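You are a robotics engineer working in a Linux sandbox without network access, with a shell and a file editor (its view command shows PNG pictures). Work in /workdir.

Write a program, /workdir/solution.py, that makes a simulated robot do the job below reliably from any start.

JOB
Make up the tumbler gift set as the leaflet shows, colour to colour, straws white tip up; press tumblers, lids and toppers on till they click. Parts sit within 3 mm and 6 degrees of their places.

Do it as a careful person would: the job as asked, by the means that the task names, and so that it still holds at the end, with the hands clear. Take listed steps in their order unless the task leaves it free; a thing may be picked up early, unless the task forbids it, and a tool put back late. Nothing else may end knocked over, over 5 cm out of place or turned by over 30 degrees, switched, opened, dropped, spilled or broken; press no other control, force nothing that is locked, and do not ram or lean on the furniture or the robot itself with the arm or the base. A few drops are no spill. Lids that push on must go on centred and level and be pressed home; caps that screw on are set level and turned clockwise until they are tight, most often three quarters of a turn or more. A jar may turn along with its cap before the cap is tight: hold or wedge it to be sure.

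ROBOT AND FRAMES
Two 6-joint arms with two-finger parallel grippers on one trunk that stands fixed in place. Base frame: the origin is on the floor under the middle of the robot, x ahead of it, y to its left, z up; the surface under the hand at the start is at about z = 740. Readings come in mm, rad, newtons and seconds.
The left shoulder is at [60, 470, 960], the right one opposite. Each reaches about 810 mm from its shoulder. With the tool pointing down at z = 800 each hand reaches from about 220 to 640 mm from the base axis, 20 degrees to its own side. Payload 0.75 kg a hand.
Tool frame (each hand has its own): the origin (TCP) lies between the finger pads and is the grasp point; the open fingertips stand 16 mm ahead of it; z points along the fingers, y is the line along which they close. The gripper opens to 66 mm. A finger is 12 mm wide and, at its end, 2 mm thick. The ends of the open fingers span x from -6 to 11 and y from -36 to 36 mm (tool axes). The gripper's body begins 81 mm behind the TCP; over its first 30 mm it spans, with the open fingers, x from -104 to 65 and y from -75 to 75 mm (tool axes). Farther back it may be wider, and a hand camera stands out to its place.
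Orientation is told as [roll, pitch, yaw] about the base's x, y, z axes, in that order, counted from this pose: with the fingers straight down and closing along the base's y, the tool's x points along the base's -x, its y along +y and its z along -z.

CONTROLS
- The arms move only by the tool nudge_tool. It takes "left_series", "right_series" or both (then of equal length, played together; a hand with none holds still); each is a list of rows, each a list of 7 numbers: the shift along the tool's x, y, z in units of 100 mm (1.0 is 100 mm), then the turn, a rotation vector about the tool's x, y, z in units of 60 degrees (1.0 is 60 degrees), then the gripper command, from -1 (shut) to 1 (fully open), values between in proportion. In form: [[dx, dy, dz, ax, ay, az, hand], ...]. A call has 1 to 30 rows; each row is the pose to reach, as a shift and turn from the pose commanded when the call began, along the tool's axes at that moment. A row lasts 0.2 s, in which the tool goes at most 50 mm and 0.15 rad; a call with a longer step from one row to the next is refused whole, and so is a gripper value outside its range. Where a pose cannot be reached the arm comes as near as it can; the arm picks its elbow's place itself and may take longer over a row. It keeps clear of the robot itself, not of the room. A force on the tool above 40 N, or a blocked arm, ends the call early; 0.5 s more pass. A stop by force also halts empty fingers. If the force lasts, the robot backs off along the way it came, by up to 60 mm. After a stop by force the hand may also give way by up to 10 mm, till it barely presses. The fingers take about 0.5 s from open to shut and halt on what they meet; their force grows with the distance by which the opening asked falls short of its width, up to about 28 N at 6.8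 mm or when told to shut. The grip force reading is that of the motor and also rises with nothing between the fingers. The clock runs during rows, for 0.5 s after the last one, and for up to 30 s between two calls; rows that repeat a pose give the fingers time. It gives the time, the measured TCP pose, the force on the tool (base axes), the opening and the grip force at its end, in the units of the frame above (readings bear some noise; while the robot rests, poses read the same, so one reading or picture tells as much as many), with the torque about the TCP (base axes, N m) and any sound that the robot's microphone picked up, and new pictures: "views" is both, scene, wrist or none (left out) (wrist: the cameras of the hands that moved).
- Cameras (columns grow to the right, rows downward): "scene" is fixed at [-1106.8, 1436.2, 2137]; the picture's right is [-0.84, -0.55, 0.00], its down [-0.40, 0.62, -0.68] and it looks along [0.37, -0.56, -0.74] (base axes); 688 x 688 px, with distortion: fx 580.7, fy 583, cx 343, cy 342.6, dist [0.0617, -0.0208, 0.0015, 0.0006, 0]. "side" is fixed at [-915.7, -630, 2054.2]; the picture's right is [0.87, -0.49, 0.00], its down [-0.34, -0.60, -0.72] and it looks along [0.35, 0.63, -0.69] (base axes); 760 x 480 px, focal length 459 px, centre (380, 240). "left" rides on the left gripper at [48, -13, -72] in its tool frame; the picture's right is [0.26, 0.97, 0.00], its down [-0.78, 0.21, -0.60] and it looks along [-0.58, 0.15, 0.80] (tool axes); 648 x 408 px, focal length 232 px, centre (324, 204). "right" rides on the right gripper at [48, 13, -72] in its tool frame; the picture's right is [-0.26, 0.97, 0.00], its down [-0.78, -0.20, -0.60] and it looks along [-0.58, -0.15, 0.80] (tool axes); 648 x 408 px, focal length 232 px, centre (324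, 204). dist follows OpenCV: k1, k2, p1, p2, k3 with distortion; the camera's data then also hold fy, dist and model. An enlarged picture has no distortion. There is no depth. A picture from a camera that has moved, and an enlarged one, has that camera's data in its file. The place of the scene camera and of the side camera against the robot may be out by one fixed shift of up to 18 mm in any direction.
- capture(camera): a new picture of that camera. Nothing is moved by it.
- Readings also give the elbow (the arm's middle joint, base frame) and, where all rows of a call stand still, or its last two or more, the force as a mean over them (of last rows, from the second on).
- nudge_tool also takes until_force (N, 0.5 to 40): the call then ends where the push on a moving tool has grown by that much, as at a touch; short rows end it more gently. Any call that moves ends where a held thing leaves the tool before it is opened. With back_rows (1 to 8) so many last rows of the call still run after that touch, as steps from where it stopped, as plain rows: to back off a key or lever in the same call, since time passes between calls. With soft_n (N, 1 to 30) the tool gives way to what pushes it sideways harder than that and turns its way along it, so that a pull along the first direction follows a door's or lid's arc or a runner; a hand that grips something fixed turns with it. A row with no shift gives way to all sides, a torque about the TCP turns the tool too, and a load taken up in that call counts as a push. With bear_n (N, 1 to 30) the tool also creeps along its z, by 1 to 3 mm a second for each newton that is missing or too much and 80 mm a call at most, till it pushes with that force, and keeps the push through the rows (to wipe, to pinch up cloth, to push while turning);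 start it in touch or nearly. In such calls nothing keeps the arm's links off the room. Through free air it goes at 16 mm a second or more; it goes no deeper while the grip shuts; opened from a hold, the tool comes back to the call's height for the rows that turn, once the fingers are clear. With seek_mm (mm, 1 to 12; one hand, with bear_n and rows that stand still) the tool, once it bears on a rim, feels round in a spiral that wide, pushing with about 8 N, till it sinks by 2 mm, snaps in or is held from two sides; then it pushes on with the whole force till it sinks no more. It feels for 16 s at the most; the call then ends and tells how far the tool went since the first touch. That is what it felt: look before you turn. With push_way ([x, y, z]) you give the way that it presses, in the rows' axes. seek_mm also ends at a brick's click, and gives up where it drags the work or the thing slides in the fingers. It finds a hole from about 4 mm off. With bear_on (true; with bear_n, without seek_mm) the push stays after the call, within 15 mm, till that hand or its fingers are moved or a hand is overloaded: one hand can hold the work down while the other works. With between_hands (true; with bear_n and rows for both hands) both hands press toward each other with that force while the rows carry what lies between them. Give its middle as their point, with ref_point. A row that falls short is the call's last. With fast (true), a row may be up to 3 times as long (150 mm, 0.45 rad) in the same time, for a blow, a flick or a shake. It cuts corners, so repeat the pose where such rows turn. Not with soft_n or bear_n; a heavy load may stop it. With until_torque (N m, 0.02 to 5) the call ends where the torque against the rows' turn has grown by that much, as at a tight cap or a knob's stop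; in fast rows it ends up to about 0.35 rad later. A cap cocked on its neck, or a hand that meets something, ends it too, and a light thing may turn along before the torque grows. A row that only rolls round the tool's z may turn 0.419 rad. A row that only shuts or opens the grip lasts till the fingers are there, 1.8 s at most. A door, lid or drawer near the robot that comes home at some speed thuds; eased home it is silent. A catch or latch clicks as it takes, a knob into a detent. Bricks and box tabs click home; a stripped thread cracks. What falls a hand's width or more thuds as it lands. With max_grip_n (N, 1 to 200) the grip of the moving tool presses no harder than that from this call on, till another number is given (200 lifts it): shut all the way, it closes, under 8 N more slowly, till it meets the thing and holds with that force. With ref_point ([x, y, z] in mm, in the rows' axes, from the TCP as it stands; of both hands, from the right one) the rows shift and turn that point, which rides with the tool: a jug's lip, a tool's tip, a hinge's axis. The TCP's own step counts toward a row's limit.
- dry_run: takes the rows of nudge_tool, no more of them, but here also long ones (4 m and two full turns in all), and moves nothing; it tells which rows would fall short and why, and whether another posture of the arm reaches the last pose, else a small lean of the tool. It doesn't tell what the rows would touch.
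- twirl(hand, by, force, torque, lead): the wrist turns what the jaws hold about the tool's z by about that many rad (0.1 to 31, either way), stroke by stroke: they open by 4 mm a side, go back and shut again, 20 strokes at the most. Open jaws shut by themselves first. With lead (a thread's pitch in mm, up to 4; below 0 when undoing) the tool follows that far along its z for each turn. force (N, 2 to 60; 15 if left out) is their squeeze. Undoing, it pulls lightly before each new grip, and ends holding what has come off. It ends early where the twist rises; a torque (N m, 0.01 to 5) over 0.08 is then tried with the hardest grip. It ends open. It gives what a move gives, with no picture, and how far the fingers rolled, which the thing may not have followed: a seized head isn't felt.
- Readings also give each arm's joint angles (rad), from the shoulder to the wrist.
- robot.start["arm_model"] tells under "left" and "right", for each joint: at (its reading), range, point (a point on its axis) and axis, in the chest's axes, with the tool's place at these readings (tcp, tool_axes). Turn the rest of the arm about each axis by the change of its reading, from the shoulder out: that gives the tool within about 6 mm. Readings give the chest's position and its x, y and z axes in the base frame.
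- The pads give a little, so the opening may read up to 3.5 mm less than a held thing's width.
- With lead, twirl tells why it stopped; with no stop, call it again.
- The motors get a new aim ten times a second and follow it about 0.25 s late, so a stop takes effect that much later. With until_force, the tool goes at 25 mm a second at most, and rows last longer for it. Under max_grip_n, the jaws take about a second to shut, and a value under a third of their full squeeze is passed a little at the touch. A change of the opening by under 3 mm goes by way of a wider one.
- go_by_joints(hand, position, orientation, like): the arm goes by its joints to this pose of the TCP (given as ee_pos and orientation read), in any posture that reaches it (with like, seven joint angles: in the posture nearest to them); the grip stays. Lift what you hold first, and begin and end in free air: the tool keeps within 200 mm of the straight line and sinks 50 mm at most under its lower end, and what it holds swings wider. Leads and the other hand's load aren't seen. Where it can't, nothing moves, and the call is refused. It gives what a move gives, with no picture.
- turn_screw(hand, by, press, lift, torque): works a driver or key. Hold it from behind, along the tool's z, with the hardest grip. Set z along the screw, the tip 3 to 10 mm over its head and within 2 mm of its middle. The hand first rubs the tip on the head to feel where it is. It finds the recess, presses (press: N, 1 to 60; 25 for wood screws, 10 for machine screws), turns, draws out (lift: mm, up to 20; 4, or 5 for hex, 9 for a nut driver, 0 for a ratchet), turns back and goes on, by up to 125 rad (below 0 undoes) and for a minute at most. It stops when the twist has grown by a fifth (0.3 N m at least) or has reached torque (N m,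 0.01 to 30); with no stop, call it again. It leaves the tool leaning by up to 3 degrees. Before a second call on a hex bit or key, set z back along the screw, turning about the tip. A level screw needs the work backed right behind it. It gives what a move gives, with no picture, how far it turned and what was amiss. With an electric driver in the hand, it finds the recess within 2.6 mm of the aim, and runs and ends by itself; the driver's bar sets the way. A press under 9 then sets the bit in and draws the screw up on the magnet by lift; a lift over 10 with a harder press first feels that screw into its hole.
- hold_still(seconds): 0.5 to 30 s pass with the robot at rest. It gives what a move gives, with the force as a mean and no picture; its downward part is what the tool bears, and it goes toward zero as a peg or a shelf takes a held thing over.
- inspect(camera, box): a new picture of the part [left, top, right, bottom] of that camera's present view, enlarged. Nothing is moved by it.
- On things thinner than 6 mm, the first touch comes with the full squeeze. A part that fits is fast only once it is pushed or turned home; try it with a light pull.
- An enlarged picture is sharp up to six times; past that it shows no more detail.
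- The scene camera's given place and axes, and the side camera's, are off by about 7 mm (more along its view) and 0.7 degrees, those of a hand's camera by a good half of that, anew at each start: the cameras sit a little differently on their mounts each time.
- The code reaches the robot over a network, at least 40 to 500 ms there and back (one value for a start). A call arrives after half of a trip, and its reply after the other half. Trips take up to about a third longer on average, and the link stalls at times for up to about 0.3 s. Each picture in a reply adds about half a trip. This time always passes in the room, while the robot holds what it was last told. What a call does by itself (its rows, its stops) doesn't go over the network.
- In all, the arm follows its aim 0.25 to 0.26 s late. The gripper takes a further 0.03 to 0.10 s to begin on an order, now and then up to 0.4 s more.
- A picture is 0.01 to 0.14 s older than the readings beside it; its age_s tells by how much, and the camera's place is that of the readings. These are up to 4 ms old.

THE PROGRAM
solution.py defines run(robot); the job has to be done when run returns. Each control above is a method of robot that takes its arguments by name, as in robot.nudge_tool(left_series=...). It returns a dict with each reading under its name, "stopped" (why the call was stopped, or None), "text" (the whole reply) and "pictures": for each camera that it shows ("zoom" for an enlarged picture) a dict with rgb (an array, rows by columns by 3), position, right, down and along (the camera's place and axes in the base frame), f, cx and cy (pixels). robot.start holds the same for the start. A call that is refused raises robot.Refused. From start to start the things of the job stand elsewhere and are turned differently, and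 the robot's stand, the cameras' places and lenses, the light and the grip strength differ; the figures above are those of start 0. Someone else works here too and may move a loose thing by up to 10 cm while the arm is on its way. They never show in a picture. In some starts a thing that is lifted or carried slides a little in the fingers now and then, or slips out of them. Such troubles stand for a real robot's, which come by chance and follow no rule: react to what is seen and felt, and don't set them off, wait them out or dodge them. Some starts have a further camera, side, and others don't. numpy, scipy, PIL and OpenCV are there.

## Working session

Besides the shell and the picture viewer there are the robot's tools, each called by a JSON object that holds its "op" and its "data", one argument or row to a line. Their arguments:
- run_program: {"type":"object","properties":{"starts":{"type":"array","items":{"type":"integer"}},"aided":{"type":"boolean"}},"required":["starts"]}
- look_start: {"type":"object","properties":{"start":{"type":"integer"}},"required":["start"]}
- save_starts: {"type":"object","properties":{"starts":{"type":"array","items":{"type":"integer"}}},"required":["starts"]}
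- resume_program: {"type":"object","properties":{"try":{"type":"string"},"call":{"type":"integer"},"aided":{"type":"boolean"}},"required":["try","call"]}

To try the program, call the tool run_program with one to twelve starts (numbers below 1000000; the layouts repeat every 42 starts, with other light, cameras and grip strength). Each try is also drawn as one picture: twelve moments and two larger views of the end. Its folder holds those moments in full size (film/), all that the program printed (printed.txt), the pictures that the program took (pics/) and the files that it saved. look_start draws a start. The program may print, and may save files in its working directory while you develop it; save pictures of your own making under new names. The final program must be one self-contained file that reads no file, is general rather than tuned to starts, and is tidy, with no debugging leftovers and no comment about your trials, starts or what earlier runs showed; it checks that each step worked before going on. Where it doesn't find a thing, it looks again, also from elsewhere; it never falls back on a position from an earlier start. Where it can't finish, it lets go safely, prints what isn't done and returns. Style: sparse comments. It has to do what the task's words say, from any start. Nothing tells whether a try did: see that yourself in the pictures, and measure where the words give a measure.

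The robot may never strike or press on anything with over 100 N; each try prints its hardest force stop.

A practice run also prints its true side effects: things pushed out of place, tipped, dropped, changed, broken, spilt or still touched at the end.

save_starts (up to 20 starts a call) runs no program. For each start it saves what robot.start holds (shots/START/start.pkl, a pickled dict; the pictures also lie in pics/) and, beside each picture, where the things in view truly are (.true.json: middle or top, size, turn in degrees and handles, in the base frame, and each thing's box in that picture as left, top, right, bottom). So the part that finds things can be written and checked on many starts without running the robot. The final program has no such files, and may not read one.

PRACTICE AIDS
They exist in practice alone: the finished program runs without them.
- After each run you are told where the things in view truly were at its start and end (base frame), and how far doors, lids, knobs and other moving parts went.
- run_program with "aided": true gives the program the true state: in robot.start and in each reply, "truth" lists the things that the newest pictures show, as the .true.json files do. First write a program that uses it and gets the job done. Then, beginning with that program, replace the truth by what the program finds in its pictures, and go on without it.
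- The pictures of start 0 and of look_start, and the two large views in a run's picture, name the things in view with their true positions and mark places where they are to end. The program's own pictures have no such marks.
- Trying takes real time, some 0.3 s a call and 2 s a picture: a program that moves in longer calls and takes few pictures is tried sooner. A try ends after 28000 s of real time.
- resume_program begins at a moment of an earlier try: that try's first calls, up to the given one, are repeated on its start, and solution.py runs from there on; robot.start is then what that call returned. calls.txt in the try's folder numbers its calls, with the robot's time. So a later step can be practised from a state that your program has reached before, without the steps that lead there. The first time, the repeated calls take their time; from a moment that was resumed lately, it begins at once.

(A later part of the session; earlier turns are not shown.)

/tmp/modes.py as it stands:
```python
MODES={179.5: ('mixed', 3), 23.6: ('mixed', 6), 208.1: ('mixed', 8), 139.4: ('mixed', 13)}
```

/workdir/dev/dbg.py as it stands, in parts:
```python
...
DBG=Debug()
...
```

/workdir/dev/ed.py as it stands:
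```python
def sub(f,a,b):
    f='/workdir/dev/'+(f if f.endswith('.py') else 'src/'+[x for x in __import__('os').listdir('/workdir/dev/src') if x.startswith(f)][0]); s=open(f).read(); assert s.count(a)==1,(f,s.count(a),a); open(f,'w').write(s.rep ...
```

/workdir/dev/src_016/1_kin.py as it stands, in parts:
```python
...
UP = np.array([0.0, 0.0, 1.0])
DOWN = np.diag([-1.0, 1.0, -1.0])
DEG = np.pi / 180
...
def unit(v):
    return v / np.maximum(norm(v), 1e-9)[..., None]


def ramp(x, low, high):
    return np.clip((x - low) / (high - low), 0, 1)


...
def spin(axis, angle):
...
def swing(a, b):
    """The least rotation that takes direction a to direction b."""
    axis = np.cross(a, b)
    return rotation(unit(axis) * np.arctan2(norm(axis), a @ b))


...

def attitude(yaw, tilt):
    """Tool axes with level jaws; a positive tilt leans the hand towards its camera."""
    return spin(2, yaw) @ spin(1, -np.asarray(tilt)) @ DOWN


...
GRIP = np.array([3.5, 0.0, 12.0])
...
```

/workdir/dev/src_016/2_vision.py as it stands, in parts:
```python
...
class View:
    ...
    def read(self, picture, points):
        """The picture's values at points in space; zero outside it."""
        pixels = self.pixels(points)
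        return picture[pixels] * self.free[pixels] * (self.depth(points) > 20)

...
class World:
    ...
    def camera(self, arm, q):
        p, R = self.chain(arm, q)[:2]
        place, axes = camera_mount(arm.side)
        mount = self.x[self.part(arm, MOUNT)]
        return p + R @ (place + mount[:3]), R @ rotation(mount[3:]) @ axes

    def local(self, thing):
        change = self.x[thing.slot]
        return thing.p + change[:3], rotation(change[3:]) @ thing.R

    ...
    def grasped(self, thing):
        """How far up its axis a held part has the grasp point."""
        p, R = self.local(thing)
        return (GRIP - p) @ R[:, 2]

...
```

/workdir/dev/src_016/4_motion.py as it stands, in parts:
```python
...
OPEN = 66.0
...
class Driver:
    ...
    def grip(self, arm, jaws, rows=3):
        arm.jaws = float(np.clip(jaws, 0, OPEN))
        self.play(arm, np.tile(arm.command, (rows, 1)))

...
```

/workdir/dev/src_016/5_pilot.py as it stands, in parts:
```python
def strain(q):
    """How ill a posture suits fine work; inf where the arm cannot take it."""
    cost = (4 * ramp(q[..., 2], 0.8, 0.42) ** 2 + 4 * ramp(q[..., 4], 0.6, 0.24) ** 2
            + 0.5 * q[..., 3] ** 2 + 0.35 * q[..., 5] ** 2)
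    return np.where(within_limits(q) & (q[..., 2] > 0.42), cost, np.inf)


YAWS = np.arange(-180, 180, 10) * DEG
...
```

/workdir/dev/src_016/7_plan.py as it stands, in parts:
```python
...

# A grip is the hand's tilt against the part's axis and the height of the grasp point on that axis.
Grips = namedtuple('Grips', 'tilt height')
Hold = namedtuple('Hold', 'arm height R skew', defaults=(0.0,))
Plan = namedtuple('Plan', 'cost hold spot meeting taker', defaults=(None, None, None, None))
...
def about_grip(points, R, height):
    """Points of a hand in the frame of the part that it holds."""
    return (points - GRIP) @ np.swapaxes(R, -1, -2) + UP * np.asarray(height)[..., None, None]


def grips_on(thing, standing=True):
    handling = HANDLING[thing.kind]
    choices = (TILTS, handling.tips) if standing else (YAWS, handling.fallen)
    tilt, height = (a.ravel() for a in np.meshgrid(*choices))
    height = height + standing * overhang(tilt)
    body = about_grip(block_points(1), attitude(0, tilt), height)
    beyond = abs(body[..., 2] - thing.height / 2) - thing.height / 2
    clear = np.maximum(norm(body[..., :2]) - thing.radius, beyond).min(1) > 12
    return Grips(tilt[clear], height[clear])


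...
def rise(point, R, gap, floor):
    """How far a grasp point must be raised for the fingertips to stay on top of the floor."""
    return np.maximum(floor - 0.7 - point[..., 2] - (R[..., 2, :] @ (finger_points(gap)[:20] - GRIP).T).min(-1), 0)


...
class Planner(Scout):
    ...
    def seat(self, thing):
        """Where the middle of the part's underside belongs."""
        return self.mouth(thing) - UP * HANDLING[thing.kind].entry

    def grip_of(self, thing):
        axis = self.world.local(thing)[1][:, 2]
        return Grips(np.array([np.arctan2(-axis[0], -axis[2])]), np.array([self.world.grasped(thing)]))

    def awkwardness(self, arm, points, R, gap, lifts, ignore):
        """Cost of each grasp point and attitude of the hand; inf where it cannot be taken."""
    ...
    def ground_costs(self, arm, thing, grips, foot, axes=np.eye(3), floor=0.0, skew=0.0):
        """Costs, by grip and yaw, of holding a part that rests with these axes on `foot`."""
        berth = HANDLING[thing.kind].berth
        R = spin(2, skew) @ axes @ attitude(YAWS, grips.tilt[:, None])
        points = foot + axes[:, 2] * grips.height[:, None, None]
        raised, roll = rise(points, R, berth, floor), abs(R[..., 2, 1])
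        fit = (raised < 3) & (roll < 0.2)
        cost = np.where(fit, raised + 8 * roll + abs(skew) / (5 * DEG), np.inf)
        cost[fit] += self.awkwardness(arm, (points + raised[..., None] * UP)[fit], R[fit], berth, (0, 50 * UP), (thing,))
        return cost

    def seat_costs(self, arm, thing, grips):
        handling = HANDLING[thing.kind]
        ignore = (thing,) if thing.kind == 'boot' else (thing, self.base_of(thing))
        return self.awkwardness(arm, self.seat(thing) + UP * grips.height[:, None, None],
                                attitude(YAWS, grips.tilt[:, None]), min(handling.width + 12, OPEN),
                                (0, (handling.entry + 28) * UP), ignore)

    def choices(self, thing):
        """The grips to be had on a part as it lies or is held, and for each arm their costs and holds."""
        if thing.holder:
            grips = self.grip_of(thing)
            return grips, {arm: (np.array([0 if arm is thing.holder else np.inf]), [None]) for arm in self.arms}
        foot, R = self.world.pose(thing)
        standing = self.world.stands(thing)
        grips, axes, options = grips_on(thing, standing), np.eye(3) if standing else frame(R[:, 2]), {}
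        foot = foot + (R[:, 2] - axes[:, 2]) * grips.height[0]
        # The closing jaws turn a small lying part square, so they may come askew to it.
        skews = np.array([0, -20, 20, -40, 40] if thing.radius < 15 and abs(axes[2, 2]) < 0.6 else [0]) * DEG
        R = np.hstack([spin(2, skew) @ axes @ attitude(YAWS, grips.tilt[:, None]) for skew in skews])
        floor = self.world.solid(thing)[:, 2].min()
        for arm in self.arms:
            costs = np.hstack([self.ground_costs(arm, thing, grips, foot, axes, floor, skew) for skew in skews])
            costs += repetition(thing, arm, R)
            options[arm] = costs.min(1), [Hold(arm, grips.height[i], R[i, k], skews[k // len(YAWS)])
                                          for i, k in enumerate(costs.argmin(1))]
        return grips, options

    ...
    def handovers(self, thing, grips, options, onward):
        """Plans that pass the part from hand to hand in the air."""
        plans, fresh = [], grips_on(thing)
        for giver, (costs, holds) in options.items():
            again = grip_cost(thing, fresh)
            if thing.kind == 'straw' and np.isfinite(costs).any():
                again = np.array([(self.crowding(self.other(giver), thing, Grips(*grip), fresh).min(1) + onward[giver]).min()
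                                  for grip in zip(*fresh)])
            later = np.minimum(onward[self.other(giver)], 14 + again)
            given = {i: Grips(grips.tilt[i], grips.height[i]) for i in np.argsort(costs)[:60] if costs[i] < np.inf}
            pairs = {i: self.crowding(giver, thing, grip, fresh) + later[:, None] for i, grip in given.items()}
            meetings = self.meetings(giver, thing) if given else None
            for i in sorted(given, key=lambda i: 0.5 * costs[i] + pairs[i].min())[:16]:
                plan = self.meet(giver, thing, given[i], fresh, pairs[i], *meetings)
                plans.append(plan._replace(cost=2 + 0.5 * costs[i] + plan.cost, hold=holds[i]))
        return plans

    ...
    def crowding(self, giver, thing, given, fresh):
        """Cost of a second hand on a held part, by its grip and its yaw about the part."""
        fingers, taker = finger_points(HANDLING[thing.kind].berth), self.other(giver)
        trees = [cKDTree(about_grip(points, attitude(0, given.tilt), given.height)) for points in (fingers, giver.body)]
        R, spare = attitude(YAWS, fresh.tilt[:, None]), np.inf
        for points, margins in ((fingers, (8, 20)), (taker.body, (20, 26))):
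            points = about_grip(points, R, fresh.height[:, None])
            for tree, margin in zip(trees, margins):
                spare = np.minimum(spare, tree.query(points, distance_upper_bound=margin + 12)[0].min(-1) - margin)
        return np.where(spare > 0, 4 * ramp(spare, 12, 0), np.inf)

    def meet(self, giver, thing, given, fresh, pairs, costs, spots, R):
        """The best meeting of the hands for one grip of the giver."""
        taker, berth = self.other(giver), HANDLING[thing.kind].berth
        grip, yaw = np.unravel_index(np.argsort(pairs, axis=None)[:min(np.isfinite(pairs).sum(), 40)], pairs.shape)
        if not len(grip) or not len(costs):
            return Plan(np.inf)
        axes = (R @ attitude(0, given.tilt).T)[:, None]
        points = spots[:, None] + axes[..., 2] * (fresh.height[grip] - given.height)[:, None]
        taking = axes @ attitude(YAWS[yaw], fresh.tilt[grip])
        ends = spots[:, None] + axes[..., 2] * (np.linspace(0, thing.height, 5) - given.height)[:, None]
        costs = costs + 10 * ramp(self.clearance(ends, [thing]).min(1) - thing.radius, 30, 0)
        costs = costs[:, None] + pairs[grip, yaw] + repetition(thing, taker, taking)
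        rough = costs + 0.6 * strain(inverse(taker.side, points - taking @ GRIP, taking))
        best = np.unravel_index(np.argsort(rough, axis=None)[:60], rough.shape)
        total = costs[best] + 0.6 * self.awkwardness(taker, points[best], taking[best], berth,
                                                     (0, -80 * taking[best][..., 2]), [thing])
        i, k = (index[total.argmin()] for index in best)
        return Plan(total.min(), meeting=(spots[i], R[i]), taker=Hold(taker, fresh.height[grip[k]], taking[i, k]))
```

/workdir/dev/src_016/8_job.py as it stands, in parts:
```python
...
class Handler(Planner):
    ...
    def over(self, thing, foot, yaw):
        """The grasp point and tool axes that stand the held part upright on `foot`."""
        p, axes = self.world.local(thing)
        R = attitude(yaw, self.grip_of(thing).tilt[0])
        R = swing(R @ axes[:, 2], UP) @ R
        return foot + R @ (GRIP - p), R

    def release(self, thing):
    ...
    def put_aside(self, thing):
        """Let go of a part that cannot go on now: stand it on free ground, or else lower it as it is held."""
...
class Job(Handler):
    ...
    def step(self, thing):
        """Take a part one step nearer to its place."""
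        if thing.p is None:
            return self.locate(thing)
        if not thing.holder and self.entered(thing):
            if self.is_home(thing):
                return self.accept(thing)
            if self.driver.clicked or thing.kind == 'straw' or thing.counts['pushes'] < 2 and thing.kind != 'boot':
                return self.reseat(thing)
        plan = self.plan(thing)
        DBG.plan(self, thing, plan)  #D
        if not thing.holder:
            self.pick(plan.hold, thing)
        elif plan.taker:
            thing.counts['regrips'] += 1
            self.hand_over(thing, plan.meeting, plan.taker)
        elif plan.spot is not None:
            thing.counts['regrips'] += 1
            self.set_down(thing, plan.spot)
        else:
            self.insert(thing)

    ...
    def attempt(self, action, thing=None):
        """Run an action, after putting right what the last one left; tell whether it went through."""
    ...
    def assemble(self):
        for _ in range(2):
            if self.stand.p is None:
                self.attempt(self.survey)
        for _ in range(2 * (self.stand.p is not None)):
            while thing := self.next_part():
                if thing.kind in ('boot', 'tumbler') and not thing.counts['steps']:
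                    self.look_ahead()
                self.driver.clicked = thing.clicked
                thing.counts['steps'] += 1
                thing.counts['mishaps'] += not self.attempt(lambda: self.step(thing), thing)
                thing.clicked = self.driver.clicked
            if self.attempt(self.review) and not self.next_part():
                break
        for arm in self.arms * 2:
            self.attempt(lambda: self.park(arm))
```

```bash
cd /workdir; export OMP_NUM_THREADS=1 OPENBLAS_NUM_THREADS=1; cat > /tmp/e.py <<'E'
exec(open('/workdir/dev/ed.py').read())
sub('1','''def attitude(yaw, tilt):
    """Tool axes with level jaws; a positive tilt leans the hand towards its camera."""
    return spin(2, yaw) @ spin(1, -np.asarray(tilt)) @ DOWN
''','''def attitude(yaw, tilt, roll=0.0):
    """Tool axes; a positive tilt leans the hand towards its camera, and with no roll the jaws are level."""
    return spin(2, yaw) @ spin(0, roll) @ spin(1, -np.asarray(tilt)) @ DOWN
''')
sub('5','''    cost = (4 * ramp(q[..., 2], 0.8, 0.42) ** 2 + 4 * ramp(q[..., 4], 0.6, 0.24) ** 2
            + 0.5 * q[..., 3] ** 2 + 0.35 * q[..., 5] ** 2)
''','''    cost = (3 * ramp(q[..., 1], 1.1, 1.2) ** 2 + 4 * ramp(q[..., 2], 0.8, 0.42) ** 2
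            + 4 * ramp(q[..., 4], 0.6, 0.24) ** 2 + 0.5 * q[..., 3] ** 2 + 0.35 * q[..., 5] ** 2)
''')
sub('7','''# A grip is the hand's tilt against the part's axis and the height of the grasp point on that axis.
Grips = namedtuple('Grips', 'tilt height')
''','''# A grip is the hand's tilt and roll against the part's axis, and the height of the grasp point on that axis.
Grips = namedtuple('Grips', 'tilt roll height')
''')
sub('7','''    return Grips(tilt[clear], height[clear])
''','''    return Grips(tilt[clear], np.zeros(clear.sum()), height[clear])


def headings(grips):
    """Tool axes in the frame of the part, by grip and yaw."""
    return attitude(YAWS, grips.tilt[:, None], grips.roll[:, None])
''')
sub('7','''        axis = self.world.local(thing)[1][:, 2]
        return Grips(np.array([np.arctan2(-axis[0], -axis[2])]), np.array([self.world.grasped(thing)]))
''','''        x, y, z = self.world.local(thing)[1][:, 2]
        return Grips(*np.array([[np.arctan2(-x, -z)], [np.arcsin(y)], [self.world.grasped(thing)]]))
''')
sub('7','''        R = spin(2, skew) @ axes @ attitude(YAWS, grips.tilt[:, None])
        points = foot + axes[:, 2] * grips.height[:, None, None]
        raised, roll = rise(points, R, berth, floor), abs(R[..., 2, 1])
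        fit = (raised < 3) & (roll < 0.2)
        cost = np.where(fit, raised + 8 * roll + abs(skew) / (5 * DEG), np.inf)
''','''        R = spin(2, skew) @ axes @ headings(grips)
        points = foot + axes[:, 2] * grips.height[:, None, None]
        raised, slant = rise(points, R, berth, floor), abs((axes @ spin(2, YAWS))[:, 2, 1])
        fit = (raised < 3) & (slant < 0.2)
        cost = np.where(fit, raised + 8 * slant + abs(skew) / (5 * DEG), np.inf)
''')
sub('7','''        return self.awkwardness(arm, self.seat(thing) + UP * grips.height[:, None, None],
                                attitude(YAWS, grips.tilt[:, None]), min(handling.width + 12, OPEN),
                                (0, (handling.entry + 28) * UP), ignore)
''','''        return self.awkwardness(arm, self.seat(thing) + UP * grips.height[:, None, None], headings(grips),
                                min(handling.width + 12, OPEN), (0, (handling.entry + 28) * UP), ignore)
''')
sub('7','''np.hstack([spin(2, skew) @ axes @ attitude(YAWS, grips.tilt[:, None]) for skew in skews])''','''np.hstack([spin(2, skew) @ axes @ headings(grips) for skew in skews])''')
sub('7','''            given = {i: Grips(grips.tilt[i], grips.height[i]) for i in np.argsort(costs)[:60] if costs[i] < np.inf}''',
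'''            given = {i: Grips(*np.array(grips)[:, i]) for i in np.argsort(costs)[:60] if costs[i] < np.inf}''')
sub('7','''        trees = [cKDTree(about_grip(points, attitude(0, given.tilt), given.height)) for points in (fingers, giver.body)]
        R, spare = attitude(YAWS, fresh.tilt[:, None]), np.inf
''','''        trees = [cKDTree(about_grip(points, attitude(0, given.tilt, given.roll), given.height))
                 for points in (fingers, giver.body)]
        R, spare = headings(fresh), np.inf
''')
sub('7','''(R @ attitude(0, given.tilt).T)[:, None]''','''(R @ attitude(0, given.tilt, given.roll).T)[:, None]''')
sub('8','''        p, axes = self.world.local(thing)
        R = attitude(yaw, self.grip_of(thing).tilt[0])
        R = swing(R @ axes[:, 2], UP) @ R
        return foot + R @ (GRIP - p), R
''','''        grip = self.grip_of(thing)
        R = attitude(yaw, grip.tilt[0], grip.roll[0])
        return foot + R @ (GRIP - self.world.local(thing)[0]), R
''')
sub('8','''        plan = self.plan(thing)
        DBG.plan''','''        if thing.holder and thing.counts['setbacks'] > (4 if thing.kind == 'straw' else 2):
            return self.put_aside(thing)
        plan = self.plan(thing)
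        DBG.plan''')
sub('8','''                thing.counts['mishaps'] += not self.attempt(lambda: self.step(thing), thing)
                thing.clicked = self.driver.clicked
''','''                failed = not self.attempt(lambda: self.step(thing), thing)
                thing.counts['mishaps'] += failed
                thing.counts['setbacks'] = thing.counts['setbacks'] + 1 if failed else 0
                thing.clicked = self.driver.clicked
''')
E
python3 /tmp/e.py; grep -n "attitude(" dev/src/* dev/fake.py dev/m2.py | cut -c1-170; cat > /tmp/a.py <<'E'
exec(open('/workdir/dev/lib.py').read())
for _ in range(3):
    a=unit(np.array([np.random.randn()*.6,np.random.randn()*.3,-1])); yaw=np.random.randn()
    t=np.arctan2(-a[0],-a[2]); R=attitude(yaw,t); R=swing(R@a,UP)@R
    print(abs(R-attitude(yaw,t,np.arcsin(a[1]))).max())
E
python3 /tmp/a.py; cat dev/fake.py; cat dev/m2.py dev/modes.py
```

```text
dev/src/1_kin.py:75:def attitude(yaw, tilt, roll=0.0):
dev/src/5_pilot.py:149:            self.travel(arm, self.reading_for(arm, np.array([330, -500.0 * arm.side, CRUISE]), attitude(0, 0)))
dev/src/5_pilot.py:160:        R = attitude(yaw, tilt)
dev/src/7_plan.py:41:    body = about_grip(block_points(1), attitude(0, tilt), height)
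dev/src/7_plan.py:49:    return attitude(YAWS, grips.tilt[:, None], grips.roll[:, None])
dev/src/7_plan.py:263:        trees = [cKDTree(about_grip(points, attitude(0, given.tilt, given.roll), given.height))
dev/src/7_plan.py:278:        axes = (R @ attitude(0, given.tilt, given.roll).T)[:, None]
dev/src/7_plan.py:280:        taking = axes @ attitude(YAWS[yaw], fresh.tilt[grip])
dev/src/8_job.py:98:        R = attitude(yaw, grip.tilt[0], grip.roll[0])
dev/src/8_job.py:133:        R = attitude(YAWS, wrapped(grip.tilt[0], 90 * DEG))
dev/src/8_job.py:278:        self.take(Hold(arm, grips.height[i], attitude(YAWS[k], grips.tilt[i])), thing)
1.1102230246251565e-16
1.1102230246251565e-16
1.1102230246251565e-16
import os; os.environ["OFFLINE"]="1"
exec(open("/workdir/dev/lib.py").read())
exec(open('/workdir/dev/dbg.py').read())
class Fake:
    class Refused(Exception): pass
    def __init__(s,n):
        s.start=pickle.load(open(f'/workdir/shots/{n}/start.pkl','rb')); s.start['truth']=list(truth(n).values()); s.t=0; s.n=0
        s.q={h:np.array(s.start[h+'_joint angles'])[[0,1,3,4,5,6]] for h in('left','right')}; s.gap={'left':66,'right':66}; s.width=0
    def reply(s):
        o=dict(stopped=None,text='',time_s=s.t,pictures={}); s.n+=1
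        for h,sd in(('left',-1),('right',1)):
            q=s.q[h]+GIVE*gravity(sd,s.q[h]); c=forward(sd,q)
            o.update({h+'_ee_pos':c.p,h+'_orientation':Rotation.from_matrix(c.R@DOWN).as_euler('xyz'),h+'_joint angles':np.insert(q,2,0),h+'_finger_gap':s.gap[h],h+'_wrist_force':[0,0,0],h+'_torque':[0,0,0],h+'_gripper_force':0})
        return o
    def nudge_tool(s,**k):
        for h,sd in(('left',-1),('right',1)):
            if h+'_series' in k:
                r=np.array(k[h+'_series']); assert len(r)<=30 and np.isfinite(r).all(); c=forward(sd,s.q[h]); z=np.vstack([np.zeros(7),r])
                assert norm(np.diff(z[:,:3],axis=0)).max()<=.5; Rs=rotation(z[:,3:6]*60*DEG); assert norm(rotvec(np.swapaxes(Rs[:-1],1,2)@Rs[1:])).max()<=.15
                q=inverse(sd,c.p+r[:,:3]@c.R.T*100,c.R@Rs[1:]); assert np.isfinite(q).all()
                if q[:,4].min()<.15 or q[:,1].max()>1.22 or abs(q[:,[3,5]]).max()>3.05: print('LIMIT',q.min(0),q.max(0))
                s.q[h]=q[-1]; s.t+=.2*len(r)+.5; g=33*(r[-1,6]+1); s.gap[h]=g if g>1 else s.width
        return s.reply()
    def go_by_joints(s,hand,position,orientation,like): s.q[hand]=np.array(like)[[0,1,3,4,5,6]]; return s.reply()
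STICK[:]=0; STICK_PER_LOAD[:]=0

def blind(job,f,n):
    def look(arm,things,subjects=(),others=3):
        f.n+=1; f.t+=.3
        if things and things[-1].kind in HANDLING and things[-1].holder is not arm and (not things[-1].holder or len(things)==1): f.width=HANDLING[things[-1].kind].width
        return {t:Fit(50,1,0) for t in things}
    def survey():
        T=truth(n); w=job.world
        for arm in job.arms: job.driver.jump(arm, job.raised(arm, arm.q, CRUISE))
        job.terrain.bare[:]=True
        for t in [job.stand,*job.parts.values()]:
            w.put(t,*tpose(t,T),[.1]*6)
            if os.environ.get('FALL') and t.kind!='stand':
                rng=np.random.default_rng(n*100+t.slot.start); p=w.pose(t)[0]; a=spin(2,rng.uniform(0,7))[:,0]
                if t.kind in('boot','lid') or rng.random()<.15 and t.kind!='straw': w.put(t,p+UP*t.height,frame(-UP),[.1]*6)
                else:
                    sp=job.free_spots(t,lambda S:norm(S-[rng.uniform(300,600),rng.uniform(-250,400),740])/30,1)[0] if t.kind=='straw' else p
                    w.put(t,sp+UP*t.radius-a*t.height/2,frame(a),[.1]*6)
            if t.kind=='straw': w.put(job.sockets[t.colour],*tpose(t,T),[.1]*6)
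        if os.path.exists(f'/tmp/terrain{n}.pkl'): job.terrain=pickle.load(open(f'/tmp/terrain{n}.pkl','rb'))
        else:
            S=Terrain.SPOTS; c=np.mean([tpose(job.parts['straw',k],T)[0] for k in COLOURS],0); x=S[...,0]-c[0]-40; y=S[...,1]-c[1]-326
            h=np.where((x>150)&(x<290)&(abs(y)<200),np.clip(TABLE+(x-150)*4,0,TABLE+250),TABLE+2)
            for cy in(-250,270): h=np.where((abs(x+20)<150)&(abs(y-cy)<105)&((abs(x+20)>138)|(abs(y-cy)>93)),TABLE+8,h)
            h=np.where((x>30)&(y>440),TABLE+200,h); h=np.where((x>30)&(y<-500),TABLE+180,h); job.terrain=Terrain(h,h<TABLE+3)
    def push(arm,forces): job.driver.clicked=True
    job.look=look; job.survey=survey; job.driver.push=push; job.review=lambda:None; job.world.doubt=lambda t,b,p:(.3,bearing(job.world.tool(t.holder)[1][:,1])+np.pi/2); DBG.state=lambda *a:None
if __name__=='__main__':
  for n in map(int,sys.argv[1:]):
    t0=time.time(); print('== start',n); f=Fake(n); job=Job(Spy(f)); blind(job,f,n); job.assemble()
    print('END',n,f.n,round(f.t),round(time.time()-t0),[str(t) for t in job.parts.values() if not t.seated])
def drop_test(job,spy,mode,seed):
    rng=np.random.default_rng(seed); done=set(); order=list(rng.permutation(COLOURS)); travel,follow=job.travel,job.driver.follow
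    def next_part():
        if len(DBG.log)>640: return None
        for c in order:
            for k in KINDS:
                t=job.parts[k,c]
                if t.seated and k=='topper': return None
                if t.seated: continue
                if t.counts['steps']<20 and t.counts['mishaps']<4: return t
                break
    def let_go(arm):
        job.driver.grip(arm,0,4); job.driver.call('hold_still',seconds=2); raise Mishap('test drop')
    def mytravel(arm,q):
        t=job.held(arm)
        if not t or (t if mode=='mixed' else t.kind) in done: return travel(arm,q)
        done.add(t); done.add(t.kind); w=job.world
        if mode=='mixed' and (len(DBG.log)>1000 or rng.random()>dict(boot=.2,tumbler=.3,lid=.25,straw=.4,topper=.4)[t.kind]): return travel(arm,q)
        if mode=='flip' and t.kind!='straw' or mode=='mixed' and t.kind in('boot','lid') and rng.random()<.4:
            spot=job.free_spots(t,lambda S:norm(S-[400,-arm.side*rng.uniform(150,300),740])/60,1)[0]; ax=(ATTITUDES@w.local(t)[1][:,2])[:,2]
            for lo,hh in itertools.product((-.8,-.55,-.3),(70,95,120,150)):
              R=ATTITUDES[ax<lo]; pt=spot+UP*hh; c=job.awkwardness(arm,pt,R,60,(0,),[t])
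              if c.min()<14:
                travel(arm,job.reading_for(arm,pt,R[c.argmin()])); DBG.note('dropped test flip',pt); job.driver.grip(arm,66,4); let_go(arm)
        def myfollow(a,path,free=True):
            job.driver.follow=follow; k=max(3,int(len(path)*rng.uniform(.2,.95))); spy.open_last=3; DBG.note('dropped test',k,len(path),forward(a.side,path[k-3]).p)
            spy.open_last=0; k>25 and job.driver.play(a,a.aim_for(path[:k-20],0)); spy.open_last=3; job.driver.play(a,a.aim_for(path[k-20 if k>25 else 0:k],0)); let_go(a)
        job.driver.follow=myfollow; travel(arm,q)
    job.travel=mytravel
    if mode!='mixed': job.next_part=next_part
def scatter(job,spy,seed):
    rng=np.random.default_rng(seed); job.attempt(job.survey); w=job.world; job.sweep=lambda:[]
    order=[(k,c) for c in rng.permutation(COLOURS) for k in rng.permutation(KINDS)]
    def one(t):
        grips,options=job.choices(t); arm=min(job.arms,key=lambda a:(options[a][0]+grip_cost(t,grips)).min()); c=options[arm][0]+grip_cost(t,grips)
        if not np.isfinite(c.min()): return
        job.pick(options[arm][1][c.argmin()],t); done=False
        if t.kind in('boot','lid') and rng.random()<.7 or t.kind in ('topper','tumbler') and rng.random()<.3:
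            spot=job.free_spots(t,lambda S:norm(S-[420,-arm.side*rng.uniform(100,400),740])/60,1)[0]; ax=(ATTITUDES@w.local(t)[1][:,2])[:,2]
            for lo,hh in itertools.product((-.8,-.55,-.3),(70,95,120,150)):
                R=ATTITUDES[ax<lo]; pt=spot+UP*(hh+30*(t.kind=='tumbler')); c=job.awkwardness(arm,pt,R,60,(0,),[t])
                if c.min()<14:
                    job.travel(arm,job.reading_for(arm,pt,R[c.argmin()])); DBG.note('dropped test flip',pt); job.driver.grip(arm,66,4); done=True; break
        if not done:
            p,R=job.grip_pose(arm); goal=np.r_[w.pose(job.stand)[0][:2]*.6+p[:2]*.4,p[2]+rng.uniform(20,170)]; follow=job.driver.follow
            def myfollow(a,path,free=True):
                k=max(4,int(len(path)*rng.uniform(.3,.95))); k=min(k,28); spy.open_last=3; DBG.note('dropped test',k,len(path),forward(a.side,path[k-3]).p); job.driver.play(a,a.aim_for(path[:k],0))
            job.driver.follow=myfollow
            try: job.travel(arm,job.reading_for(arm,goal,R))
            finally: job.driver.follow=follow
        job.driver.grip(arm,0,4); job.driver.call('hold_still',seconds=2); raise Mishap('test drop')
    for k,c in order:
        t=job.parts[k,c]
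        if len(DBG.log)>620: break
        if t.p is None: continue
        job.attempt(lambda:one(t),t); job.attempt(lambda:None,t)
        if t.p is None: job.attempt(lambda:job.search(t),t)
def run(robot):
    import traceback
    spy=Spy(robot); job=Job(spy); mode,n=MODES.get(round(robot.start['left_ee_pos'][0]+robot.start['right_ee_pos'][1],1),('',0))
    if mode in('drop','flip','mixed'): drop_test(job,spy,mode,n)
    try:
        scatter(job,spy,n) if mode=='scatter' else job.assemble()
    except Exception: traceback.print_exc(); DBG.note(traceback.format_exc())
    finally:
        print(mode,'not done:',[str(t) for t in job.parts.values() if not t.seated]); DBG.save()
import sys,pickle
M={}
for a in sys.argv[1:]:
    n,m=a.split(':'); s=pickle.load(open(f'/workdir/shots/{n}/start.pkl','rb')); M[round(float(s['left_ee_pos'][0]+s['right_ee_pos'][1]),1)]=(m,int(n))
open('/tmp/modes.py','w').write(f'MODES={M!r}\n'); print(M)
```

```bash
cd /workdir; cat dev/src/3_find.py dev/src/6_scout.py
```

```text
# ---------------------------------------------------------------- finding things

CELL = 3.0
GROUND = np.stack(np.meshgrid(np.arange(252, 828, CELL), np.arange(-660, 780, CELL), TABLE + 2, indexing='ij'), -1)[:, :, 0]


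def arcs(radius, heights, start, stop, count):
    angles = np.linspace(start, stop, count) * DEG
    return [(radius * np.cos(a), radius * np.sin(a), z) for a in angles for z in heights]


def drum(radius, foot, top):
    return {'paint': arcs(radius, [foot + 3], -60, 60, 5) + arcs(radius - 3, [top], 90, 270, 5) + [(radius / 2, 0, top)],
            'other': arcs(radius + 3.5, [foot - 1], -80, 80, 5) + arcs(radius + 3.5, [top], 100, 260, 5)}


# What points about a standing part look like; x is towards the camera.
PROBES = {
    'ring': {'paint': arcs(33.5, [27], 0, 330, 12), 'wood': arcs(43, [21], -105, 105, 8)},
    'boot': drum(30, 0, 26),
    'lid': drum(27, 8, 18),
    'topper': drum(10, 3, 20),
    'tumbler': {'paint': arcs(26.5, [15, 45, 75, 110], -45, 45, 3), 'dark': arcs(17, [130], 0, 300, 6),
                'other': arcs(34, [0], -50, 50, 3) + arcs(34, [30, 70, 110], -90, 90, 2)},
    'straw': {'paint': arcs(1, range(40, 141, 20), 0, 0, 1),
              'other': arcs(9, range(40, 141, 25), -90, 90, 2) + [(0, 0, 160), (7, 0, 10)]},
}


def unclaimed(view, solids):
    """The part of a picture that the known things do not cover."""
    covered = np.zeros(view.free.shape, np.uint8)
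    for solid in solids:
        if view.depth(solid).min() > 20:
            cv2.fillConvexPoly(covered, cv2.convexHull(np.rint(view.project(solid)).astype(np.int32)), 1)
    return 1 - cv2.dilate(covered, np.ones((3, 3))).astype(np.float32)


def evidence(view, kind, colour, solids=()):
    """For each spot of the table: how well the part would fit the picture there, and how well it is seen."""
    clear = unclaimed(view, solids)
    paint = view.field('swirl' if kind == 'tumbler' else colour, colour, 0.7)
    pictures = {'paint': cv2.dilate(paint, np.ones((3, 3))) if kind == 'ring' else paint, 'other': 1 - paint,
                'wood': view.tint('wood'), 'dark': ramp(view.image.max(2), 130, 90)}
    middle = GROUND + UP * np.mean(PROBES[kind]['paint'], 0)[2]
    ray = middle - view.p
    weight = view.read(clear, middle) * np.minimum(350 / norm(ray), 1) ** 2
    if kind in ('tumbler', 'straw'):
        weight *= ramp(norm(unit(ray)[..., :2]), 0.2, 0.6)
    likely = view.read(np.maximum(cv2.dilate(paint, np.ones((9, 9))), (kind == 'ring') * pictures['wood']), middle) > 0.3
    spots = GROUND[likely][:, None]
    turned = np.swapaxes(spin(2, bearing(view.p - spots[:, 0])), 1, 2)
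    score = likely.astype(np.float32)
    for look, points in PROBES[kind].items():
        points = spots + np.array(points, float) @ turned
        seen = view.read(clear, points).mean(1)
        score[likely] *= ramp(view.read(clear * pictures[look], points).mean(1) / np.maximum(seen, 0.7), 0.15, 1)
        weight[likely] *= seen
    return score, weight


def votes(views, kind, colour, solids):
    total, weights = 0, 0.25
    for view in views:
        score, weight = evidence(view, kind, colour, solids)
        weight = cv2.blur(weight, (3, 3))
        total += weight * (0.8 * cv2.dilate(score, np.ones((3, 3))) + 0.2 * cv2.blur(score, (3, 3)))
        weights += weight
    return total / weights


def peaks(field, count):
    found, field = [], field.copy()
    for _ in range(count):
        at = np.unravel_index(field.argmax(), field.shape)
        found.append((field[at], GROUND[at]))
        field[norm(GROUND - GROUND[at]) < 30] = 0
    return found


def find_stand(view):
    """Score, colours in order, middle and yaw of the best row of three rings in a picture."""
    rings = {colour: peaks(cv2.blur(evidence(view, 'ring', colour)[0], (3, 3)), 2) for colour in COLOURS}
    best = 0.0, None, None, None
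    for k in range(3):
        colours = COLOURS[k:] + COLOURS[:k]
        for (a, first), (b, middle), (c, last) in itertools.product(*(rings[colour] for colour in colours)):
            askew = norm((first + last) / 2 - middle) / 20 + abs(norm(last - first) - 2 * RING_PITCH) / 70
            score = (a * b * c) ** (1 / 3) * (1 - askew ** 2)
            if score > best[0]:
                best = score, colours, (first + middle + last) / 3, bearing(last - first)
    return best


def surround(points, reach):
    return (np.reshape(points, (-1, 1, 3)) + reach * np.vstack([np.eye(3), -np.eye(3)])).reshape(-1, 3)


class Traces:
    """What some pictures show of one part's colour, apart from the things that are known."""

    def __init__(self, thing, views, point, scene):
        self.thing, self.layers = thing, []
        alike = [p + piece_points(piece, 2) @ R.T for other, (p, R), _ in scene for piece in other.pieces
                 if piece.paint == thing.colour or piece.paint == 'swirl' and other.colour == thing.colour]
        solids = [solid for *_, solid in scene]
        for view in views:
            telling = unclaimed(view, alike)
            gap = {'tumbler': 30, 'lid': 48}.get(thing.kind, 0) * view.f / max(norm(point - view.p), 150)
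            paint = closed(view.tint(thing.colour) * telling, gap)
            telling *= np.maximum(unclaimed(view, solids), paint)
            self.layers.append((view, paint * telling, telling))

    def share(self, points, blur=0, normals=None, pool=()):
        """How far the pictures agree that points have the colour."""
        hits, seen = 0, 0.5
        for view, paint, telling in self.layers:
            facing = 1 if normals is None else ((view.p - points) * normals).sum(-1) > 0
            paint = np.minimum(cv2.dilate(paint, np.ones((blur, blur))), telling) if blur else paint
            hits, seen = hits + facing * view.read(paint, points), seen + facing * view.read(telling, points)
        return hits.sum(pool) / seen.sum(pool)

    def rays(self, blob):
        """Origins and directions of lines of sight through the patches of colour that lie over a blob."""
        origins, rays, reach = [], [], self.thing.height + self.thing.radius
        for view, paint, _ in self.layers:
            patches = ndimage.label(ndimage.binary_dilation(paint > 0.5, iterations=2))[0] * (paint > 0.5)
            touched = np.unique(view.read(patches, surround(blob, self.thing.radius / 2)))
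            rows, columns = np.nonzero(np.isin(patches, touched[touched > 0]))
            sight = unit(np.c_[(np.c_[columns, rows] - view.centre) / view.f, np.ones(len(rows))]) @ view.R.T
            sight = sight[norm(np.cross(blob.mean(0) - view.p, sight)) < reach]
            rays += list(np.random.default_rng(0).permutation(sight)[:min(len(sight) // 4, 70)])
            origins += [view.p] * (len(rays) - len(origins))
        return np.reshape(origins, (-1, 3)), np.reshape(rays, (-1, 3))

    def rate(self, middles, axes, origins, rays):
        """How well the part would lie within its colour, and cover it, at each of these middles and axes."""
        thing, turned = self.thing, np.swapaxes(frame(axes), 1, 2)
        pieces = [piece for piece in thing.pieces if piece.paint in (thing.colour, 'swirl')]
        body = np.vstack([piece_points(piece._replace(foot=piece.foot + 1.5, top=piece.top - 1.5),
                                       -2 - piece.bevel_top / 2, 8, int(piece.top - piece.foot) // 20 + 2)
                          for piece in pieces])
        feet = middles - axes * thing.height / 2
        points = feet[:, None] + body @ turned
        inside = self.share(points, 0, body * [1, 1, 0] @ turned if thing.kind == 'tumbler' else None, 1)
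        covered = np.any([np.isfinite(entries(origins - feet[:, None], rays, axes[:, None], 0, piece.radius + 1.5,
                                              piece.foot - 1, piece.top + 1)) for piece in pieces], 0)
        lowest = points[..., 2].min(1)
        return (inside * (0.3 + 0.7 * covered.sum(1) / max(len(rays), 1))
                - 0.05 * abs(axes[:, 2]) * norm(axes[:, :2]) - ramp(lowest, TABLE - 3, TABLE - 25))

    def poses(self, blob):
        """Ratings, middles and axes of the part within a blob of points, for each way that it may lie."""
        chance, found, size = np.random.default_rng(0), [], self.thing.height
        longest, sights = np.linalg.svd(blob - blob.mean(0), full_matrices=False)[2][0], self.rays(blob)
        for facing in np.vstack([UP, -UP, longest, -longest, spin(2, np.arange(6) * np.pi / 3)[..., 0]]):
            middles = (blob.mean(0) + blob[chance.integers(len(blob), size=10)]) / 2
            axes = np.tile(facing, (10, 1))
            for noise in 0.7 ** np.arange(8):
                shifts, turns = chance.normal(size=(2, 10, 16, 3)) * noise * (np.arange(16) > 0)[:, None]
                slides = axes[:, None] * chance.normal(size=(10, 16, 1)) * noise * size / 8
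                middles = (middles[:, None] + 6 * shifts + slides).reshape(-1, 3)
                axes = unit(axes[:, None] + turns * min(0.2, 20 / size)).reshape(-1, 3)
                ratings = self.rate(middles, axes, *sights) - (axes @ facing < 0.7)
                best = np.argsort(-ratings)[:10]
                middles, axes = middles[best], axes[best]
            found.append((ratings.max(), middles.mean(0), unit(axes.mean(0))))
        found.sort(key=lambda pose: -pose[0])
        found = [pose for i, pose in enumerate(found) if pose[0] > found[0][0] - 0.1
                 and all(pose[2] @ earlier[2] < 0.94 for earlier in found[:i])][:5]
        for rating, middle, axis in found[:]:
            rest = np.r_[middle[:2], TABLE + 2 + (size / 2 if abs(axis[2]) > 0.7 else self.thing.radius)]
            square = unit(axis * (UP if abs(axis[2]) > 0.7 else 1 - UP))
            if 3 < norm(rest - middle) + norm(square - axis) * size / 2 < 8 + size / 5:
                found.append((rating, rest, square))
        return found


def openness(view, p, R):
    """How far a picture bears out which end of a boot is open: the closed end is evenly shaded."""
    facing = unit(view.p - p - 13 * R[:, 2]) @ R[:, 2]
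    spokes = spin(2, np.arange(24) * np.pi / 12)[:, None, :, 0] * np.arange(0, 26, 1.5)[:, None]
    shades = view.read(cv2.GaussianBlur(view.image.mean(2), (0, 0), 1), p + (spokes + 26 * (facing > 0) * UP) @ R.T)
    return facing * np.clip(np.median(np.ptp(np.log(shades + 1), axis=1)) / 0.04 - 2, -1, 1) * shades.all(1).mean()


def blobs(voxels, field):
    """The connected parts of a field as arrays of their strongest points, the strongest first."""
    labels = ndimage.label(field, np.ones((3, 3, 3)))[0][field > 0]
    voxels, field = voxels[field > 0], field[field > 0]
    parts = [(field[labels == k], voxels[labels == k]) for k in np.flatnonzero(np.bincount(labels) > 3)]
    return [points[values > values.max() - 0.12] for values, points in sorted(parts, key=lambda part: -part[0].max())]


def cores(mask, gap, width):
    """The stretches of a mask that are so wide, once its narrow gaps are closed."""
    return ndimage.maximum_filter(ndimage.minimum_filter(ndimage.maximum_filter(mask, gap), gap + width - 1), width)


class Terrain:
    """Whatever else is on the table, as heights over a grid."""

    STEP = 2 * CELL
    SPOTS = GROUND[::2, ::2]
    LEVELS = TABLE + 2 + STEP * np.arange(56)
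    VOXELS = (SPOTS[:, :, None] + np.outer(LEVELS - LEVELS[0], UP)).astype(np.float32)

    def __init__(self, heights, bare):
        self.heights, self.bare = heights, bare
        solid = self.LEVELS <= heights[..., None]
        outside, inside = (ndimage.distance_transform_edt(part).astype(np.float32) for part in (~solid, solid))
        self.distances = self.STEP * (outside - inside)

    def bare_around(self):
        """How far the ground is bare about each spot."""
        return self.STEP * ndimage.distance_transform_edt(np.pad(self.bare, 1))[1:-1, 1:-1]

    def clearance(self, points):
        cells = np.moveaxis(points - self.SPOTS[0, 0], -1, 0) / self.STEP
        beside = np.maximum(-cells[0], 0) * self.STEP
        return ndimage.map_coordinates(self.distances, cells, order=1, mode='nearest') + beside - self.STEP / 2

    @classmethod
    def unseen(cls):
        return cls(np.where(cls.SPOTS[..., 0] > 620, TABLE + 300, TABLE + 190), np.zeros(cls.SPOTS.shape[:2], bool))

    @classmethod
    def carved(cls, views, solids):
        """Bare ground shows no edges; on the rest, things rise as far as the pictures agree on colour or black."""
        shown = np.zeros_like(cls.VOXELS)
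        for view in views:
            image, clear = cv2.GaussianBlur(view.image, (0, 0), 0.8), unclaimed(view, solids) * view.free
            high, light = image.max(2), np.percentile(image.mean(2), 90)
            ink = (np.ptp(image, axis=2) > 0.25 * high + 8) | (high < 0.28 * light)
            edges = np.hypot(*np.gradient(np.log(image.mean(2) + 10))) > 0.035
            layers = np.dstack([clear, clear * ndimage.maximum_filter(ink, 3), clear * (ink | edges)])
            for total, slab in zip(shown, cls.VOXELS):
                depth = view.depth(slab)[..., None]
                total += sample(layers, view.project(slab)) * ramp(depth, 750, 450) * (depth > 40)
        seen, marked, edged = shown[..., 0], shown[..., 1], shown[:, :, 0, 2]
        taken = np.zeros(edged.shape, np.uint8)
        for solid in solids:
            cells = np.rint((solid - cls.SPOTS[0, 0])[:, 1::-1] / cls.STEP).astype(np.int32)
            cv2.fillConvexPoly(taken, cv2.convexHull(cells), 1)
        busy = (edged > 0.3 * seen[:, :, 0] - 0.1) & ~ndimage.binary_dilation(taken, iterations=2)
        bulky = cores(busy, 3, 9)
        solid = (ndimage.uniform_filter(1.0 * (marked > 0.72 * seen + 0.5), 2) > 0.6) & bulky[..., None]
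        heights = np.where(solid, cls.LEVELS, cls.LEVELS[0]).max(2).clip(max=TABLE + 240)
        tall = ndimage.maximum_filter(np.where(heights > TABLE + 110, heights + 20, 0), (13, 23)) * cores(busy, 7, 9)
        heights = np.max([ndimage.maximum_filter(heights, 3) * bulky, tall, TABLE + 2 + 6 * busy], 0)
        return cls(heights, heights < TABLE + 3)




# ---------------------------------------------------------------- looking for the parts

KINDS = ('boot', 'tumbler', 'lid', 'straw', 'topper')

# Where the survey looks: x, y outward from the middle of the bench, heading outward and slope.
MIDDLE = 70.0
SURVEY = ((620, 30, -20, 65), (390, 0, -30, 65), (400, 130, 0, 50), (380, 380, 45, 50), (390, 260, -15, 65),
          (620, 270, -8, 65), (560, 330, 0, 50), (620, 510, 8, 65), (390, 510, 10, 65), (400, 400, -35, 50))

Audition = namedtuple('Audition', 'merit middle axis state')


def overhead(heading, slope, distance):
    return lambda h, s, reach, gaze: ((wrapped(h - heading) / 0.35) ** 2 + ((s - slope) / 0.16) ** 2
                                      + ((reach - distance) / 60) ** 2 + ((gaze - 0.3) / 0.1) ** 2)


def sideways(heading, slope, avoid):
    return lambda h, s, reach, gaze: (7 * np.cos(h - heading) ** 2 + ((s - slope) / 0.2) ** 2
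                                      + ((reach - 210) / 80) ** 2 + ((gaze - 0.5) / 0.25) ** 2
                                      + sum(3 * ramp(abs(wrapped(h - old)), 0.6, 0.15) for old in avoid))


class Scout(Pilot):
    """Finds the stand and the parts, at the start and whenever one is not where it was."""

    def __init__(self, robot):
        super().__init__(robot)
        self.stand = self.world.add('stand', COLOURS)
        self.parts = {(kind, colour): self.world.add(kind, colour) for kind in KINDS for colour in COLOURS}
        self.sockets = {colour: self.world.add('socket', colour) for colour in COLOURS}
        self.first_views, self.first_scene = [], []

    def glance(self, arm, point, wish, subjects=()):
        """A picture of a point, if the arm is free and can get one."""
        if self.held(arm):
            return []
        self.park(self.other(arm))
        q = self.vantage(arm, point, wish)[1]
        if q is None:
            return []
        arm.jaws = OPEN
        self.travel(arm, q)
        view = self.picture(arm, subjects)
        DBG.look(self, view, [])  #D
        return [view]

    def sweep(self, turn=0.0):
        views = []
        for arm in self.arms:
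            for x, y, heading, slope in SURVEY:
                wish = overhead(-arm.side * (heading + turn) * DEG, slope * DEG, 370 + 4 * (65 - slope))
                views += self.glance(arm, np.array([x, MIDDLE - arm.side * y, TABLE]), wish)
        return views

    def revisit(self, views, count):
        """Fit what is known to earlier pictures, then place their cameras by the result."""
        for view in views:
            self.world.drift(view.arm, view.q, 400)
            self.world.aim(view)
            self.align(view, count)
        for view in views:
            self.world.drift(view.arm, view.q, 4000)
            self.world.aim(view)

    def place_stand(self, views):
        world, stand = self.world, self.stand
        sightings = [find_stand(view) for view in views]
        order = np.argsort([-sighting[0] for sighting in sightings])
        score, colours, middle, yaw = sightings[order[0]]
        if score > 0.4:
            stand.colour, stand.pieces = colours, pieces_of('stand', colours)
            world.put(stand, np.r_[middle[:2], TABLE], spin(2, yaw), [30, 30, 0.1, 0.05, 0.05, 6])
            self.revisit([views[i] for i in order], 1)

    def identify(self, views, things, sure=0.3):
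        """Place the things that the pictures show standing, the clearest first; return the doubtful ones."""
        world, doubtful = self.world, {}
        for least in (0.52, sure, sure):
            solids = self.solids()
            for thing in [thing for thing in things if thing.p is None]:
                field = votes(views, thing.kind, thing.colour, solids)
                for other in world.known():
                    if not other.holder and other.kind != 'socket':
                        field[norm((GROUND - world.pose(other)[0])[..., :2]) < 0.8 * (other.radius + thing.radius)] = 0
                score, spot = doubtful[thing] = peaks(field, 1)[0]
                if score > (least if thing.kind == 'tumbler' else least + 0.1):
                    DBG.note(f'  found {thing} {score:.2f}', spot)  #D
                    world.put(thing, spot, np.eye(3), [4, 4, 2, 1, 1, 0])
                    if thing.kind == 'straw':
                        world.tie(self.sockets[thing.colour], thing, spot, [0.5, 0.5, 0.5, 0, 0, 0])
        self.revisit(views, 8)
        return {thing: spot for thing, (score, spot) in doubtful.items() if thing.p is None and score > 0.1}

    def solids(self, margin=0.0):
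        return [self.world.solid(thing, margin) for thing in self.world.known() if not thing.holder]

    def circle(self, point, distance=380.0, subjects=()):
        """Pictures of a point from several sides."""
        free = sorted((arm for arm in self.arms if not self.held(arm)), key=lambda arm: norm(point - shoulder(arm.side)))
        sides = [(arm, turn) for arm in free[:1] for turn in (-65, 0, 65)]
        sides += [(arm, 0) for arm in free[1:] if norm(point - shoulder(arm.side)) < 560 + distance]
        slope = (55 if point[2] < TABLE + 100 else 35) * DEG
        return [view for arm, turn in sides for view in self.glance(
            arm, point, overhead(bearing(point - shoulder(arm.side)) + turn * DEG, slope, distance), subjects)]

    def survey(self):
        world, things = self.world, list(self.parts.values())
        for arm in self.arms:
            world.find_mount(world.view(arm, self.robot.start['pictures'][arm.name]))
            self.driver.jump(arm, self.raised(arm, arm.q, CRUISE))
        views = []
        for turn in (0, 30):
            views += self.sweep(turn)
            if self.stand.p is None:
                self.place_stand(views)
            if self.stand.p is None:
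                continue
            for thing, spot in self.identify(views, things).items():
                closer = self.circle(spot)
                self.revisit(closer, 4)
                self.identify(closer, [thing], 0.22)
            if all(thing.p is not None for thing in things):
                break
        if self.stand.p is None:
            raise Mishap('the gift stand was not found')
        self.terrain = Terrain.carved(views, self.solids(4))
        self.first_views, self.first_scene = views, world.scene()

    def sightings(self, thing, views, near):
        """Where the pictures show a part's colour that was not there at first, the likeliest place first."""
        traces, voxels = Traces(thing, views, near, self.world.scene()), Terrain.VOXELS[:, :, :40] - [48, 0, 0]
        share = np.concatenate([traces.share(slab, 5) for slab in np.array_split(voxels, 8)])
        shown = (share > 0.6) & (np.minimum(*(norm(voxels[:, :, :1, :2] - shoulder(side)[:2]) for side in (-1, 1))) < 740)
        if any(other is thing for other, *_ in self.first_scene):
            shown[shown] = Traces(thing, self.first_views, near, self.first_scene).share(voxels[shown], 7) < 0.6
        resting = [blob for blob in blobs(voxels, share * shown) if self.clearance(blob).min() < 10 + thing.radius]
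        found = [(rating - min(norm((middle - near)[:2]) / 2000, 0.2), middle, axis)
                 for blob in resting[:4] for rating, middle, axis in traces.poses(blob)[:1]]
        DBG.note('  sightings', *[f'{r:.2f} {m} {a}' for r, m, a in found])  #D
        return [(middle, axis) for rating, middle, axis in sorted(found, key=lambda pose: -pose[0]) if rating > 0.33]

    def audition(self, thing, views, middle, axis):
        """Fit a part to pictures from one starting pose; return the merit and the filter's state."""
        world, fits = self.world, []
        before = world.x, world.P
        world.x, world.P = world.x.copy(), world.P.copy()
        world.put(thing, middle - axis * thing.height / 2, frame(axis), [3, 3, 3] + [min(8, 300 / thing.height)] * 3,
                  pivot=thing.height / 2)
        for view in views * 2:
            world.drift(view.arm, view.q, 400)
            fits.append(world.fit(view, thing))
        fits = fits[len(views):]
        merit = sum(fit.seen * max(2 * fit.share - 1, -0.3) for fit in fits)
        merit += 12 * axis[2] - 10 * max(TABLE - 5 - world.solid(thing)[:, 2].min(), 0)
        if thing.kind == 'boot':
            merit += 30 * sum(openness(view, *world.pose(thing)) for view in views)
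        DBG.note(f'  pose merit {merit:.0f}', world.point(thing, thing.height / 2), world.pose(thing)[1][:, 2], [f'{f.seen} {f.share:.2f}' for f in fits])  #D
        result = Audition(merit * (sum(map(matches, fits)) > 1), world.point(thing, thing.height / 2),
                          world.pose(thing)[1][:, 2], (world.x, world.P, thing.p, thing.R))
        (world.x, world.P), thing.p = before, None
        return result

    def adopt(self, thing, views, poses):
        """Give a part whichever of these poses its outline fits best, if any; a lying one is also tried end for end."""
        trials = [self.audition(thing, views, middle, axis) for _, middle, axis in poses]
        for again in (True, True, False):
            best = max(trials, key=lambda trial: trial.merit)
            if again and best.merit > 0 and best.axis[2] < 0.9:
                trials += [self.audition(thing, views, best.middle, way * best.axis) for way in (1, -1)]
        if best.merit > 0:
            self.world.x, self.world.P, thing.p, thing.R = best.state

    def scrutinise(self, thing, views, middle, axis):
        """Take close pictures of a sighting and settle from them how the part lies."""
        ends = middle + np.outer([-0.5, 0.5], axis) * thing.height
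        closer = self.circle(middle, 200 + thing.height / 2, surround(ends, thing.radius + 20))
        self.revisit(closer, 3)
        around = middle + np.outer(np.linspace(-0.2, 0.2, 9), axis) * thing.height
        self.adopt(thing, closer, Traces(thing, closer + views, middle, self.world.scene()).poses(around))

    def search(self, thing, top=0.0):
        """Look for a thing about where it was, then all over the bench."""
        near = self.world.pose(self.stand)[0] if thing.last is None else np.r_[thing.last[:2], TABLE]
        self.cautions = [Block(*near[:2], max(top, TRAY_FLOOR + thing.height) + 30, 150)]
        try:
            for pictures in (lambda: self.circle(near), self.sweep):
                views = pictures()
                self.revisit(views, 4)
                if views and thing is self.stand:
                    self.place_stand(views)
                elif views:
                    for rank, (middle, axis) in enumerate(self.sightings(thing, views, near)[:2]):
                        thing.last = thing.last if rank else middle
                        if thing.p is None:
                            self.scrutinise(thing, views, middle, axis)
                if thing.p is not None:
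                    DBG.located(self, thing)  #D
                    return
        finally:
            self.cautions = []
        raise Mishap(f'the {thing} was not found')
```

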